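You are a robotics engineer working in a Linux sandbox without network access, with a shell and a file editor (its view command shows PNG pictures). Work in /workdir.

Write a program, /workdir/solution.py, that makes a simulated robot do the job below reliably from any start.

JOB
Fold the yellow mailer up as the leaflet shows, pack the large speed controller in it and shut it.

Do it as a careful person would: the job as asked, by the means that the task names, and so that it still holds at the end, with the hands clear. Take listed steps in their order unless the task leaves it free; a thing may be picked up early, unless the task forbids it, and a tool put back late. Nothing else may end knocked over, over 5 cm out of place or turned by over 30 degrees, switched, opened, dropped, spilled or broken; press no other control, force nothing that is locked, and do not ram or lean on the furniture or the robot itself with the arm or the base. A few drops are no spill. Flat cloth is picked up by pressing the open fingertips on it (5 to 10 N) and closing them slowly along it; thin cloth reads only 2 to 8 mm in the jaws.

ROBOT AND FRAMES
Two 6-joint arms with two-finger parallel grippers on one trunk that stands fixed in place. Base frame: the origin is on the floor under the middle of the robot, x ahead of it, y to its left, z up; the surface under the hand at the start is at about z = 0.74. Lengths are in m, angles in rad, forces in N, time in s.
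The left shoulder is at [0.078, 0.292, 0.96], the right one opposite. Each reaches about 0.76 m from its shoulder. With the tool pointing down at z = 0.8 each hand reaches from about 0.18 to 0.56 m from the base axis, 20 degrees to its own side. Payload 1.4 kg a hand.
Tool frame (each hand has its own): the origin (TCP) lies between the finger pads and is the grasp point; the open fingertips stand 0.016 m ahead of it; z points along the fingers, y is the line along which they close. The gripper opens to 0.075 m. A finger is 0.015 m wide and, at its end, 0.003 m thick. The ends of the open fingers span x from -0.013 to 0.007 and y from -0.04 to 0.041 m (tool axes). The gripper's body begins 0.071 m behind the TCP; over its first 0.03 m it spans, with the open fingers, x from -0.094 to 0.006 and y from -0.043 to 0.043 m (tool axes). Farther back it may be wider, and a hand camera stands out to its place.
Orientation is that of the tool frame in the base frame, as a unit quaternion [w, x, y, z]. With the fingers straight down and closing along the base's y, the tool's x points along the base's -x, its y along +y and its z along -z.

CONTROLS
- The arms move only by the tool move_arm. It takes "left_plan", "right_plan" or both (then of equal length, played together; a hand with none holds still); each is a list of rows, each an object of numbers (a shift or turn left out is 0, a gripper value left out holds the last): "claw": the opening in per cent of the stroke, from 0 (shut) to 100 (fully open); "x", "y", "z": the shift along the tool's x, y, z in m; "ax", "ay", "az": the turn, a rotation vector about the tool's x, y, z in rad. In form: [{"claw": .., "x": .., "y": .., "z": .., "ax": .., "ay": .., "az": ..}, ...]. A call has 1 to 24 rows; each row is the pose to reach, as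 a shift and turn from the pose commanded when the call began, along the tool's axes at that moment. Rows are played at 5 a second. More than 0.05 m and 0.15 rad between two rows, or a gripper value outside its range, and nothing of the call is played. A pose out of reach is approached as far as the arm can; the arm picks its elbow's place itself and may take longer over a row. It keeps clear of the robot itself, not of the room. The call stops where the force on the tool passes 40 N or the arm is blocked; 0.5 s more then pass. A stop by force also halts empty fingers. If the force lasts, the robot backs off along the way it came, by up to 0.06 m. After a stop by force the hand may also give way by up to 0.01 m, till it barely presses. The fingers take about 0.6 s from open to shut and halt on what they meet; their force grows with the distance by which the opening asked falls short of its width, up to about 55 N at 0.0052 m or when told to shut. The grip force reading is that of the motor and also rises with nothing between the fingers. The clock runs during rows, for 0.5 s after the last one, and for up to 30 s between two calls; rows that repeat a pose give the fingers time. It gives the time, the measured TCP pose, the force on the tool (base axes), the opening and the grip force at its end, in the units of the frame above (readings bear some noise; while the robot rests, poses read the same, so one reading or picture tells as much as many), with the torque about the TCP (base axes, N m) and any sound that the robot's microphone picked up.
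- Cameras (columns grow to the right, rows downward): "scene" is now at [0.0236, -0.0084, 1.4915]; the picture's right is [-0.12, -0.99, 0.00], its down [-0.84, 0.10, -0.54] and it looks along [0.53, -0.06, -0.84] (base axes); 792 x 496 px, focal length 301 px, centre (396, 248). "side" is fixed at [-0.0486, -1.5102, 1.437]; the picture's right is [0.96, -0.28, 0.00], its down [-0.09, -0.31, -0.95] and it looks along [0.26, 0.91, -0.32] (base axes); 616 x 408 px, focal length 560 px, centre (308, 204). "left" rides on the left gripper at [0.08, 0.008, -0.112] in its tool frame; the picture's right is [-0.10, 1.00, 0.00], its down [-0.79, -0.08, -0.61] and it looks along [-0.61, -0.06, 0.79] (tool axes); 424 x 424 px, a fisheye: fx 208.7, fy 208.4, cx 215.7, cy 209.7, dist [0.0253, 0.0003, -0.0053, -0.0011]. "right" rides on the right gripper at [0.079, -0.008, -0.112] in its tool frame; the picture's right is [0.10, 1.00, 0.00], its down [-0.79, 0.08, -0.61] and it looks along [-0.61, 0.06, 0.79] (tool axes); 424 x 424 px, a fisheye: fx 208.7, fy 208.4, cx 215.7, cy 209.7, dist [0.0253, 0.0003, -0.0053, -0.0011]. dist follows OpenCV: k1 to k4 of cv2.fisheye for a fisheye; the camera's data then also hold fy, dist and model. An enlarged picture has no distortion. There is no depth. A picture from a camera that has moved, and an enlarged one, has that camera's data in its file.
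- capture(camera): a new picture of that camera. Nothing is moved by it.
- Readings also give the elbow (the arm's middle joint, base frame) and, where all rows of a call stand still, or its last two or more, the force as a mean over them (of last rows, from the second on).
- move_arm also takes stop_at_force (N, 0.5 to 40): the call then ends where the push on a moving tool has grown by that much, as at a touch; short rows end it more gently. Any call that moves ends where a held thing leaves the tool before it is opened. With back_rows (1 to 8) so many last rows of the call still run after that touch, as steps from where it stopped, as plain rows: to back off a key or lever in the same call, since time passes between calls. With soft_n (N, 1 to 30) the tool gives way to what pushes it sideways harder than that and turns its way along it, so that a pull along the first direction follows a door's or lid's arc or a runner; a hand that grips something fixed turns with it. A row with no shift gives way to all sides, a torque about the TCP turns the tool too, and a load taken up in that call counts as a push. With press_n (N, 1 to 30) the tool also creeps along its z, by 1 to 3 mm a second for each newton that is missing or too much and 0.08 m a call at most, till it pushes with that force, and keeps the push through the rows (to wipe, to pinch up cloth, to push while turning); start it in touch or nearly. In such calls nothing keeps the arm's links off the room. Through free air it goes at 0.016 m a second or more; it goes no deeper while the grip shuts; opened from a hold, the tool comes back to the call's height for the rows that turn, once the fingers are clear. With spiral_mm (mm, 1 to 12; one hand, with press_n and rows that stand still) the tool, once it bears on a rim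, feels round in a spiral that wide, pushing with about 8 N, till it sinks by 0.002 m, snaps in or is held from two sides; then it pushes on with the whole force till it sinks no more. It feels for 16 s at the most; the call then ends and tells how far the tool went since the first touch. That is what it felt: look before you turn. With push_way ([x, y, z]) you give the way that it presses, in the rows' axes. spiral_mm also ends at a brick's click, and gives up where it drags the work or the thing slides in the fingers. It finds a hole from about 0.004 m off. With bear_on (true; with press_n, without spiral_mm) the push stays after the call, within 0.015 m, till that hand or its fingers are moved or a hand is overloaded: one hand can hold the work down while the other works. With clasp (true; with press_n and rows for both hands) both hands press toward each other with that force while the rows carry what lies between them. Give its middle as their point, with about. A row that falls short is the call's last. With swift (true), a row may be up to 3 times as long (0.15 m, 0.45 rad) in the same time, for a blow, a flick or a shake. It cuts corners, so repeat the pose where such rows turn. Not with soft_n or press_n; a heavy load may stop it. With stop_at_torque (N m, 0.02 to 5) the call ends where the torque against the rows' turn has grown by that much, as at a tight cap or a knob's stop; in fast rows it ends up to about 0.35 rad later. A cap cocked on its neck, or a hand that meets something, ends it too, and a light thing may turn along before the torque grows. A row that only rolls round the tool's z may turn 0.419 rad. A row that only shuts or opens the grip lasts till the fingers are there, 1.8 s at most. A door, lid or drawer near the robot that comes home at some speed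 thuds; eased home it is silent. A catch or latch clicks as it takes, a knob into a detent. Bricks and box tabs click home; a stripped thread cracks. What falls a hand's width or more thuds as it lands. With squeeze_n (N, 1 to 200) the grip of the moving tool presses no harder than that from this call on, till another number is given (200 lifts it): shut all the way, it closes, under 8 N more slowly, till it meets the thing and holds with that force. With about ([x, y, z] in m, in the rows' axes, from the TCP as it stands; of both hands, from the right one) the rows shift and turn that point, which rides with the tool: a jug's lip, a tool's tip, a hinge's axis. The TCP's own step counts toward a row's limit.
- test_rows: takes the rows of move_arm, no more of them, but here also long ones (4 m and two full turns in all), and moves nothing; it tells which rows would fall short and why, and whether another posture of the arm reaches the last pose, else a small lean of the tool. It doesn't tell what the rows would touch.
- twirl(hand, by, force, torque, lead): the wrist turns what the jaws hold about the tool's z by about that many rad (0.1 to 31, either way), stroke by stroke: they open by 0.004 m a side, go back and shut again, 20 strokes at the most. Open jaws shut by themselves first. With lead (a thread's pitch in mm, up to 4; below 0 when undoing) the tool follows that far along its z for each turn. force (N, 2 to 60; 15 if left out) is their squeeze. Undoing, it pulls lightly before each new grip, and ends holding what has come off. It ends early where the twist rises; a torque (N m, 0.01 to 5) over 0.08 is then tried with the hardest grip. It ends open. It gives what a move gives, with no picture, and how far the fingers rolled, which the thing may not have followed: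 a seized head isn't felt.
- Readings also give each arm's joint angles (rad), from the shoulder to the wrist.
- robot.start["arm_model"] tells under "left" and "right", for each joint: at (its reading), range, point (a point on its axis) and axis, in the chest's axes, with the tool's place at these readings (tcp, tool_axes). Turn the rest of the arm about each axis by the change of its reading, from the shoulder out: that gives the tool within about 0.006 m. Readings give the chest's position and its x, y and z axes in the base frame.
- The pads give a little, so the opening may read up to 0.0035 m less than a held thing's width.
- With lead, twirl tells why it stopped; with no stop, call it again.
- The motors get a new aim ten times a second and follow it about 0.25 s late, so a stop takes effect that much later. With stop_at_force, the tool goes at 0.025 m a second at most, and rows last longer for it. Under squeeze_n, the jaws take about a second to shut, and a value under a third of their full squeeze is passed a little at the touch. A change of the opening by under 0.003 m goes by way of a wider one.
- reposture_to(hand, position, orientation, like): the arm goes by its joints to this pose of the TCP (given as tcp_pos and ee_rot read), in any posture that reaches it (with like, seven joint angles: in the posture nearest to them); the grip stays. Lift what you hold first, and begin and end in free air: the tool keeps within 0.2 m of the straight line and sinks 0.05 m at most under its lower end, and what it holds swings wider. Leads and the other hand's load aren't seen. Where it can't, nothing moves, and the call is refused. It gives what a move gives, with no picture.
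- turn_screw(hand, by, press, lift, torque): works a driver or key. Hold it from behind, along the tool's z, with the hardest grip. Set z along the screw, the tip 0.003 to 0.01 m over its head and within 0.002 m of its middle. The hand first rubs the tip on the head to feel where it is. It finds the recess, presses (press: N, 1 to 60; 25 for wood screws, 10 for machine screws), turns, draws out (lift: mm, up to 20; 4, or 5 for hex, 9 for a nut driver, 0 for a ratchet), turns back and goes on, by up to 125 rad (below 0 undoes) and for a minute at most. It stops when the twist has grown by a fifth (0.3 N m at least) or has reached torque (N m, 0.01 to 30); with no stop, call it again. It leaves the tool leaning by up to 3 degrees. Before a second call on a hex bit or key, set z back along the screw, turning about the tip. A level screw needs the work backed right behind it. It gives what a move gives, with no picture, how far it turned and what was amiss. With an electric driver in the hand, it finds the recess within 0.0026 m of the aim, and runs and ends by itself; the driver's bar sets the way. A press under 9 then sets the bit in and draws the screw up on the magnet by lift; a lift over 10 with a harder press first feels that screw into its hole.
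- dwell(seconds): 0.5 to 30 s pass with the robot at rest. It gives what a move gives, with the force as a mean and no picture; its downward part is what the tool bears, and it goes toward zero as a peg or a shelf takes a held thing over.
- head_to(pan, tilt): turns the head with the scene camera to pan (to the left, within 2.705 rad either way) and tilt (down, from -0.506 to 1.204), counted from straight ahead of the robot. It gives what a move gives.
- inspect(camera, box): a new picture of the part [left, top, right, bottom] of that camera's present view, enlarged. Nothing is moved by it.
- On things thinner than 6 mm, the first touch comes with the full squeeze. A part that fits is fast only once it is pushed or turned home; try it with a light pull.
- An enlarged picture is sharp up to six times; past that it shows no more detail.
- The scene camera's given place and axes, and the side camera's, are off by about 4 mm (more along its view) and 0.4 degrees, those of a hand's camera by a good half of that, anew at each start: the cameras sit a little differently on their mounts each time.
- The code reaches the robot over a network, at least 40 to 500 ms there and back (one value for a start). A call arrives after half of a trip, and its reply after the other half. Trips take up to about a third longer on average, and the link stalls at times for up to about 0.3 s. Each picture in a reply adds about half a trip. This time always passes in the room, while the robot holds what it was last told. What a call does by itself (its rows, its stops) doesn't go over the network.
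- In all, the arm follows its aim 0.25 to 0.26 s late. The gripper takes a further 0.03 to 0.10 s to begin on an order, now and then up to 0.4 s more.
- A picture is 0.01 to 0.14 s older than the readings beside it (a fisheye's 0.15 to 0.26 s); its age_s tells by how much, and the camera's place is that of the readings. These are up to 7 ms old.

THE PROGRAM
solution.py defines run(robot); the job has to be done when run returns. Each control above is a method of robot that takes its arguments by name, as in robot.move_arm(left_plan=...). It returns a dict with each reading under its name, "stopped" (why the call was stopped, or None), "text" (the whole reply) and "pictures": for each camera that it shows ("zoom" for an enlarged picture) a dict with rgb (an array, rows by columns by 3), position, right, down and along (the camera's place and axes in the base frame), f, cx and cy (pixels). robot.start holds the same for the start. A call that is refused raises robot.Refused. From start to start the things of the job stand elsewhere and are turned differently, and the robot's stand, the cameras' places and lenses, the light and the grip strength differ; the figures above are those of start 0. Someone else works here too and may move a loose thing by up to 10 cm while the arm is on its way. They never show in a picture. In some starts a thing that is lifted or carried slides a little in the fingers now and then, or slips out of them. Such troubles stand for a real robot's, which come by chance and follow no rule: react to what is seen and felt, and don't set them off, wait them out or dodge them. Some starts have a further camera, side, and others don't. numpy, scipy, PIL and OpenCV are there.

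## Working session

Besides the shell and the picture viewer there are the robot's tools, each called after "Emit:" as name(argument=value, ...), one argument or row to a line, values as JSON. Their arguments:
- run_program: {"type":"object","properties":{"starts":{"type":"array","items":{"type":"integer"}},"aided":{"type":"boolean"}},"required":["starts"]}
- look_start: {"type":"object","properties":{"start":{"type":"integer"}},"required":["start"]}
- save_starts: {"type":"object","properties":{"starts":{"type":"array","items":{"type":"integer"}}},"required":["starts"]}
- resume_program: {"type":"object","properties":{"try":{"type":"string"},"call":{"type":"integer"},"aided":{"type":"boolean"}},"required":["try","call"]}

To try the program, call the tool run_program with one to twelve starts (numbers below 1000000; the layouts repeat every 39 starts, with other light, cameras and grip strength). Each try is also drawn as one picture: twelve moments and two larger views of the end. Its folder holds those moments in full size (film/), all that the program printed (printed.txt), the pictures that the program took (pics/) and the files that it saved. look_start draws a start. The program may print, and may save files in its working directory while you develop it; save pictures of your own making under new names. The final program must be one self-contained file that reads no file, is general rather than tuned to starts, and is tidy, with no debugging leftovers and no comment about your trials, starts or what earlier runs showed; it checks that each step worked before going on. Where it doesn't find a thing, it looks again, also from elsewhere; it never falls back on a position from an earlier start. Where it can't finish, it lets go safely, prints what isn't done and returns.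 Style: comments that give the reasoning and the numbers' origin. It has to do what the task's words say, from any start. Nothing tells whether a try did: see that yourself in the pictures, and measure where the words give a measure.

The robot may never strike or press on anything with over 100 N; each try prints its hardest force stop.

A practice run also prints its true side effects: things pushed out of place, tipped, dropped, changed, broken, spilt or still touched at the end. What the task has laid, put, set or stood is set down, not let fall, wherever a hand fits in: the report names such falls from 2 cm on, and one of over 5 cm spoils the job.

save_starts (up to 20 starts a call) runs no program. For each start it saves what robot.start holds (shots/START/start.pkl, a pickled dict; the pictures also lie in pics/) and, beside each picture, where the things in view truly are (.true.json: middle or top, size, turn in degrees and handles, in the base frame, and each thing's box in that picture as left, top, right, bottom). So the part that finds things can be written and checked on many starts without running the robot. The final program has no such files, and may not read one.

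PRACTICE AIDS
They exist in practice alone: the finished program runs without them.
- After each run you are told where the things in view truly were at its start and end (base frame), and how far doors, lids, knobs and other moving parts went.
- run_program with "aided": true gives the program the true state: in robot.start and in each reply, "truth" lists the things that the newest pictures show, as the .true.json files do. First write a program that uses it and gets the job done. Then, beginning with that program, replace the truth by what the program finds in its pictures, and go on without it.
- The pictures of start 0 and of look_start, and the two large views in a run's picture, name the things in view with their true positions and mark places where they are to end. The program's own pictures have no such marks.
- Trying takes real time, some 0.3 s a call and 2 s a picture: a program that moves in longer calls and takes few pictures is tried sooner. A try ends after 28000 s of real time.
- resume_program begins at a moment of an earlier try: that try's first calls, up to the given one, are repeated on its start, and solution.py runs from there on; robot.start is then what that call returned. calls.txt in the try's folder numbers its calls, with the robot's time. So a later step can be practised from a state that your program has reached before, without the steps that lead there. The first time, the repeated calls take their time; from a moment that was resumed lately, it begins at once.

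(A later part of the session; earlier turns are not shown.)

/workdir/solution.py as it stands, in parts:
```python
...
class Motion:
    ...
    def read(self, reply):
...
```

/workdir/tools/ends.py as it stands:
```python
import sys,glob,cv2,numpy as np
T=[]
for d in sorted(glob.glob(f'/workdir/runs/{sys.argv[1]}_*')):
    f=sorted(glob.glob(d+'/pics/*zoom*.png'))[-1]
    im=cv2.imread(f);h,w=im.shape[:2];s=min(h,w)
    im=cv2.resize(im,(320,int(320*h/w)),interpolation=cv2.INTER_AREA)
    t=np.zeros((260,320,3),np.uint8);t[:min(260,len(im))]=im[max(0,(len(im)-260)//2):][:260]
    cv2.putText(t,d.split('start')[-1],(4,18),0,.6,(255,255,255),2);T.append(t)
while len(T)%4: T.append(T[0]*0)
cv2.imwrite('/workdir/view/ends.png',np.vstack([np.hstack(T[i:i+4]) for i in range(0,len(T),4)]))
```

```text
truly, at the start (base frame, m): yellow mailer middle [0.326, 0.186, 0.741], turned -132.0 degrees; large speed controller middle [0.348, -0.143, 0.758], turned 153.0 degrees; yellow mailer inside top [0.329, 0.183, 0.743], turned -132.0 degrees; yellow mailer front wall middle [0.269, 0.238, 0.741], turned to 0.0 degrees (shut 90.0, open 0.0); yellow mailer left front ear middle [0.338, 0.313, 0.741], turned to -0.0 degrees (shut 90.0, open 0.0); yellow mailer left outer wall middle [0.4, 0.267, 0.741], turned to -0.0 degrees (shut 90.0, open 0.0); yellow mailer right back ear middle [0.314, 0.058, 0.741], turned to 0.0 degrees (shut 90.0, open 0.0); yellow mailer right inner wall middle [0.212, 0.061, 0.741], turned to -0.0 degrees (shut 90.0, open 0.0); yellow mailer right wall top middle [0.232, 0.082, 0.741], turned to -0.0 degrees (shut 90.0, open 0.0); yellow mailer right lid wing middle [0.379, 0.014, 0.741], turned to 0.0 degrees (shut 90.0, open 0.0); yellow mailer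 left wall top middle [0.42, 0.289, 0.741], turned to -0.0 degrees (shut 90.0, open 0.0); yellow mailer right outer wall middle [0.252, 0.104, 0.741], turned to -0.0 degrees (shut 90.0, open 0.0); yellow mailer right front ear middle [0.201, 0.162, 0.741], turned to -0.0 degrees (shut 90.0, open 0.0); yellow mailer back wall middle [0.384, 0.133, 0.741], turned to -0.0 degrees (shut 90.0, open 0.0); yellow mailer left inner wall middle [0.44, 0.31, 0.741], turned to -0.0 degrees (shut 90.0, open 0.0); yellow mailer left back ear middle [0.452, 0.21, 0.741], turned to 0.0 degrees (shut 90.0, open 0.0)
truly, at the end (base frame, m): yellow mailer middle [0.398, 0.069, 0.741], turned -84.0 degrees; large speed controller middle [0.403, 0.071, 0.761], turned -174.0 degrees; yellow mailer inside top [0.402, 0.069, 0.743], turned -84.0 degrees; orange lead middle [0.27, -0.415, 0.743]; blue lead middle [0.325, -0.415, 0.743]; orange plug middle [0.267, -0.298, 0.746], turned 0.0 degrees; red lead middle [0.215, -0.415, 0.743]; blue plug middle [0.322, -0.298, 0.746], turned 0.0 degrees; red plug middle [0.212, -0.301, 0.746], turned 0.0 degrees; orange plug middle [0.267, -0.531, 0.746], turned -180.0 degrees; blue plug middle [0.322, -0.531, 0.746], turned -180.0 degrees; red plug middle [0.212, -0.529, 0.746], turned -180.0 degrees; yellow mailer left wall top middle [0.39, 0.149, 0.795], turned to 85.4 degrees (shut 90.0, open 0.0); yellow mailer left front ear middle [0.36, 0.146, 0.767], turned to 89.4 degrees (shut 90.0, open 0.0); yellow mailer left outer wall middle [0.39, 0.152, 0.768], turned to 89.5 degrees (shut 90.0, open 0.0); yellow mailer left inner wall middle [0.39, 0.145, 0.769], turned to 93.8 degrees (shut 90.0, open 0.0)
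truly, parts that move: yellow mailer front wall turns from 90 (shut) to 0 (open) degrees: 0 at the start, 0 to 146.2 on the way, 88.4 at the end; yellow mailer left front ear turns from 90 (shut) to 0 (open) degrees: -0 at the start, -27.6 to 149.7 on the way, 89.4 at the end; yellow mailer left outer wall turns from 90 (shut) to 0 (open) degrees: -0 at the start, -1.6 to 90.5 on the way, 89.5 at the end; yellow mailer right back ear turns from 90 (shut) to 0 (open) degrees: 0 at the start, -29.1 to 154.1 on the way, 89.4 at the end; yellow mailer right inner wall turns from 90 (shut) to 0 (open) degrees: -0 at the start, -0.1 to 109.1 on the way, 94 at the end; yellow mailer right wall top turns from 90 (shut) to 0 (open) degrees: -0 at the start, -3.7 to 98.7 on the way, 85.2 at the end; yellow mailer right lid wing turns from 90 (shut) to 0 (open) degrees: 0 at the start, 0 to 165 on the way, 94.6 at the end; yellow mailer left wall top turns from 90 (shut) to 0 (open) degrees: -0 at the start, -3.2 to 99 on the way, 85.4 at the end
The mailer is folded, the speed controller is in it and the lid is shut.

start 3937: the program ran to its end; ended at 1298 s after 558 calls; force stops 0; side effects: none; picture: runs/130_start3937/film.png
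truly, at the start (base frame, m): yellow mailer middle [0.369, 0.15, 0.741], turned 7.0 degrees; large speed controller middle [0.354, -0.073, 0.758], turned -14.0 degrees; yellow mailer inside top [0.368, 0.154, 0.743], turned 7.0 degrees; yellow mailer lid middle [0.351, 0.304, 0.741], turned to -0.0 degrees (shut 90.0, open 0.0); yellow mailer tuck flap middle [0.342, 0.376, 0.741], turned to -0.0 degrees (shut 90.0, open 0.0); yellow mailer right lid wing middle [0.441, 0.315, 0.741], turned to 0.0 degrees (shut 90.0, open 0.0); yellow mailer back wall middle [0.36, 0.228, 0.741], turned to -0.0 degrees (shut 90.0, open 0.0); yellow mailer left lid wing middle [0.26, 0.293, 0.741], turned to 0.0 degrees (shut 90.0, open 0.0); blue plug middle [0.322, -0.198, 0.746], turned 0.0 degrees; orange plug middle [0.267, -0.198, 0.746], turned 0.0 degrees; yellow mailer right back ear middle [0.461, 0.238, 0.741], turned to 0.0 degrees (shut 90.0, open 0.0); yellow mailer left back ear middle [0.258, 0.214, 0.741], turned to 0.0 degrees (shut 90.0, open 0.0); yellow mailer left front ear middle [0.277, 0.062, 0.741], turned to -0.0 degrees (shut 90.0, open 0.0); red plug middle [0.212, -0.201, 0.746], turned 0.0 degrees; yellow mailer front wall middle [0.378, 0.073, 0.741], turned to 0.0 degrees (shut 90.0, open 0.0); yellow mailer right outer wall middle [0.478, 0.163, 0.741], turned to -0.0 degrees (shut 90.0, open 0.0)
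truly, at the end (base frame, m): yellow mailer middle [0.399, 0.091, 0.741], turned -81.0 degrees; large speed controller middle [0.414, 0.091, 0.761], turned 11.0 degrees; yellow mailer inside top [0.403, 0.092, 0.743], turned -81.0 degrees; orange plug middle [0.267, -0.431, 0.746], turned -180.0 degrees; blue plug middle [0.322, -0.431, 0.746], turned -180.0 degrees; orange lead middle [0.27, -0.315, 0.743]; red plug middle [0.212, -0.429, 0.746], turned -180.0 degrees; blue lead middle [0.325, -0.315, 0.743]; red lead middle [0.215, -0.315, 0.743]; orange plug middle [0.267, -0.198, 0.746], turned 0.0 degrees; yellow mailer left wall top middle [0.386, 0.17, 0.795], turned to 85.5 degrees (shut 90.0, open 0.0); blue plug middle [0.322, -0.198, 0.746], turned 0.0 degrees; red plug middle [0.212, -0.201, 0.746], turned 0.0 degrees; yellow mailer left front ear middle [0.357, 0.166, 0.767], turned to 89.4 degrees (shut 90.0, open 0.0); yellow mailer left outer wall middle [0.386, 0.174, 0.768], turned to 89.5 degrees (shut 90.0, open 0.0); yellow mailer left inner wall middle [0.387, 0.167, 0.769], turned to 93.7 degrees (shut 90.0, open 0.0)
truly, parts that move: yellow mailer lid turns from 90 (shut) to 0 (open) degrees: -0 at the start, -5.1 to 91.4 on the way, 91.1 at the end; yellow mailer tuck flap turns from 90 (shut) to 0 (open) degrees: -0 at the start, -4.9 to 126.6 on the way, 88.4 at the end; yellow mailer right lid wing turns from 90 (shut) to 0 (open) degrees: 0 at the start, 0 to 165.1 on the way, 93 at the end; yellow mailer back wall turns from 90 (shut) to 0 (open) degrees: -0 at the start, -0 to 148.9 on the way, 91.3 at the end; yellow mailer left lid wing turns from 90 (shut) to 0 (open) degrees: 0 at the start, 0 to 164.1 on the way, 92 at the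 end; yellow mailer right back ear turns from 90 (shut) to 0 (open) degrees: 0 at the start, -29.9 to 156.1 on the way, 89.4 at the end; yellow mailer left back ear turns from 90 (shut) to 0 (open) degrees: 0 at the start, -29.9 to 152.8 on the way, 89.4 at the end; yellow mailer left front ear turns from 90 (shut) to 0 (open) degrees: -0 at the start, -25.2 to 152.3 on the way, 89.4 at the end
The mailer is folded, the speed controller is in it and the lid is shut.

start 3977: the program ran to its end; ended at 1359 s after 505 calls; force stops 0; side effects: none; picture: runs/130_start3977/film.png
truly, at the start (base frame, m): yellow mailer middle [0.324, 0.1, 0.741], turned -109.0 degrees; large speed controller middle [0.373, -0.14, 0.758], turned -157.0 degrees; yellow mailer inside top [0.328, 0.098, 0.743], turned -109.0 degrees; yellow mailer right inner wall middle [0.269, -0.06, 0.741], turned to -0.0 degrees (shut 90.0, open 0.0); yellow mailer right wall top middle [0.278, -0.032, 0.741], turned to -0.0 degrees (shut 90.0, open 0.0); yellow mailer right back ear middle [0.363, -0.022, 0.741], turned to 0.0 degrees (shut 90.0, open 0.0); yellow mailer right outer wall middle [0.288, -0.004, 0.741], turned to -0.0 degrees (shut 90.0, open 0.0); yellow mailer right lid wing middle [0.441, -0.037, 0.741], turned to 0.0 degrees (shut 90.0, open 0.0); yellow mailer right front ear middle [0.218, 0.028, 0.741], turned to -0.0 degrees (shut 90.0, open 0.0); yellow mailer left front ear middle [0.285, 0.221, 0.741], turned to -0.0 degrees (shut 90.0, open 0.0); yellow mailer front wall middle [0.251, 0.125, 0.741], turned to 0.0 degrees (shut 90.0, open 0.0); yellow mailer back wall middle [0.398, 0.074, 0.741], turned to -0.0 degrees (shut 90.0, open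 0.0); yellow mailer left outer wall middle [0.36, 0.204, 0.741], turned to -0.0 degrees (shut 90.0, open 0.0); yellow mailer left wall top middle [0.37, 0.232, 0.741], turned to -0.0 degrees (shut 90.0, open 0.0); yellow mailer lid middle [0.47, 0.049, 0.741], turned to -0.0 degrees (shut 90.0, open 0.0); yellow mailer left inner wall middle [0.38, 0.259, 0.741], turned to -0.0 degrees (shut 90.0, open 0.0)
truly, at the end (base frame, m): yellow mailer middle [0.399, 0.06, 0.741], turned -82.0 degrees; large speed controller middle [0.402, 0.057, 0.761], turned -170.0 degrees; yellow mailer inside top [0.403, 0.061, 0.743], turned -82.0 degrees; orange plug middle [0.267, -0.349, 0.746], turned 0.0 degrees; blue plug middle [0.322, -0.349, 0.746], turned 0.0 degrees; red plug middle [0.212, -0.351, 0.746], turned 0.0 degrees; orange lead middle [0.27, -0.465, 0.743]; blue lead middle [0.325, -0.465, 0.743]; red lead middle [0.215, -0.465, 0.743]; orange plug middle [0.267, -0.581, 0.746], turned 180.0 degrees; blue plug middle [0.322, -0.581, 0.746], turned 180.0 degrees; red plug middle [0.212, -0.579, 0.746], turned 180.0 degrees; yellow mailer left wall top middle [0.388, 0.14, 0.795], turned to 85.3 degrees (shut 90.0, open 0.0); yellow mailer left front ear middle [0.359, 0.136, 0.767], turned to 89.4 degrees (shut 90.0, open 0.0); yellow mailer left outer wall middle [0.388, 0.143, 0.768], turned to 89.5 degrees (shut 90.0, open 0.0); yellow mailer left inner wall middle [0.389, 0.136, 0.769], turned to 93.9 degrees (shut 90.0, open 0.0)
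truly, parts that move: yellow mailer right inner wall turns from 90 (shut) to 0 (open) degrees: -0 at the start, -0.1 to 106.8 on the way, 93.5 at the end; yellow mailer right wall top turns from 90 (shut) to 0 (open) degrees: -0 at the start, -3.7 to 99.1 on the way, 85.7 at the end; yellow mailer right back ear turns from 90 (shut) to 0 (open) degrees: 0 at the start, -27.8 to 156.2 on the way, 89.4 at the end; yellow mailer right outer wall turns from 90 (shut) to 0 (open) degrees: -0 at the start, -1.7 to 90.4 on the way, 89.5 at the end; yellow mailer right lid wing turns from 90 (shut) to 0 (open) degrees: 0 at the start, 0 to 165.2 on the way, 94.1 at the end; yellow mailer right front ear turns from 90 (shut) to 0 (open) degrees: -0 at the start, -56.5 to 153.9 on the way, 89.4 at the end; yellow mailer left front ear turns from 90 (shut) to 0 (open) degrees: -0 at the start, -56.5 to 150.2 on the way, 89.4 at the end; yellow mailer front wall turns from 90 (shut) to 0 (open) degrees: 0 at the start, 0 to 154.3 on the way, 89 at the end
The mailer is folded, the speed controller is in it and the lid is shut.
```

```bash
cd /workdir && python3 tools/ends.py 130
```

```text
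(no output)
```

View /workdir/view/ends.png

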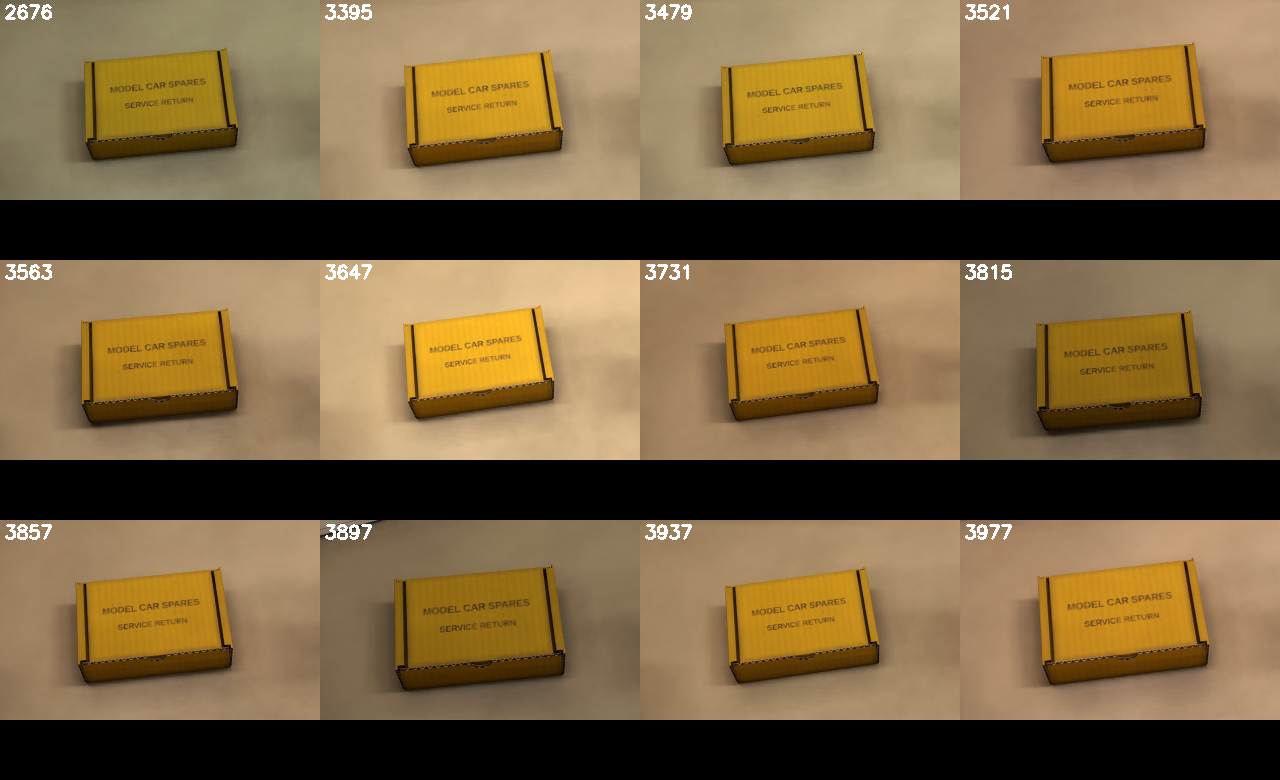

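```bash
cd /workdir && cmp solution.py runs/130_start3977/solution.py && echo "same as last run"; grep -nE "open\(|pickle|imread|imwrite|np\.load|truth|print\(|TODO|debug|\btrial|\bstart [0-9]|earlier run" solution.py; python3 -m pyflakes solution.py 2>/dev/null; python3 - <<'E'
import ast,re
s=open('/workdir/solution.py').read();t=ast.parse(s)
names={n.name for n in ast.walk(t) if isinstance(n,(ast.FunctionDef,ast.ClassDef))}|{x.id for n in t.body if isinstance(n,ast.Assign) for g in n.targets for x in ast.walk(g) if isinstance(x,ast.Name)}
print('unused:',[n for n in names if len(re.findall(r'\b'+n+r'\b',s))<2 and n!='run'])
E
for s in 3395 3479 3521 3563 3647 3731 3815 3857 3897 3937 3977; do ls -d runs/*_start$s | wc -l; done | sort | uniq -c
```

```text
same as last run
2063:        print("The mailer is folded, the speed controller is in it and the lid is shut.")
2065:        print(f"The mailer is not packed and shut: {error}.")
unused: []
     11 1
```

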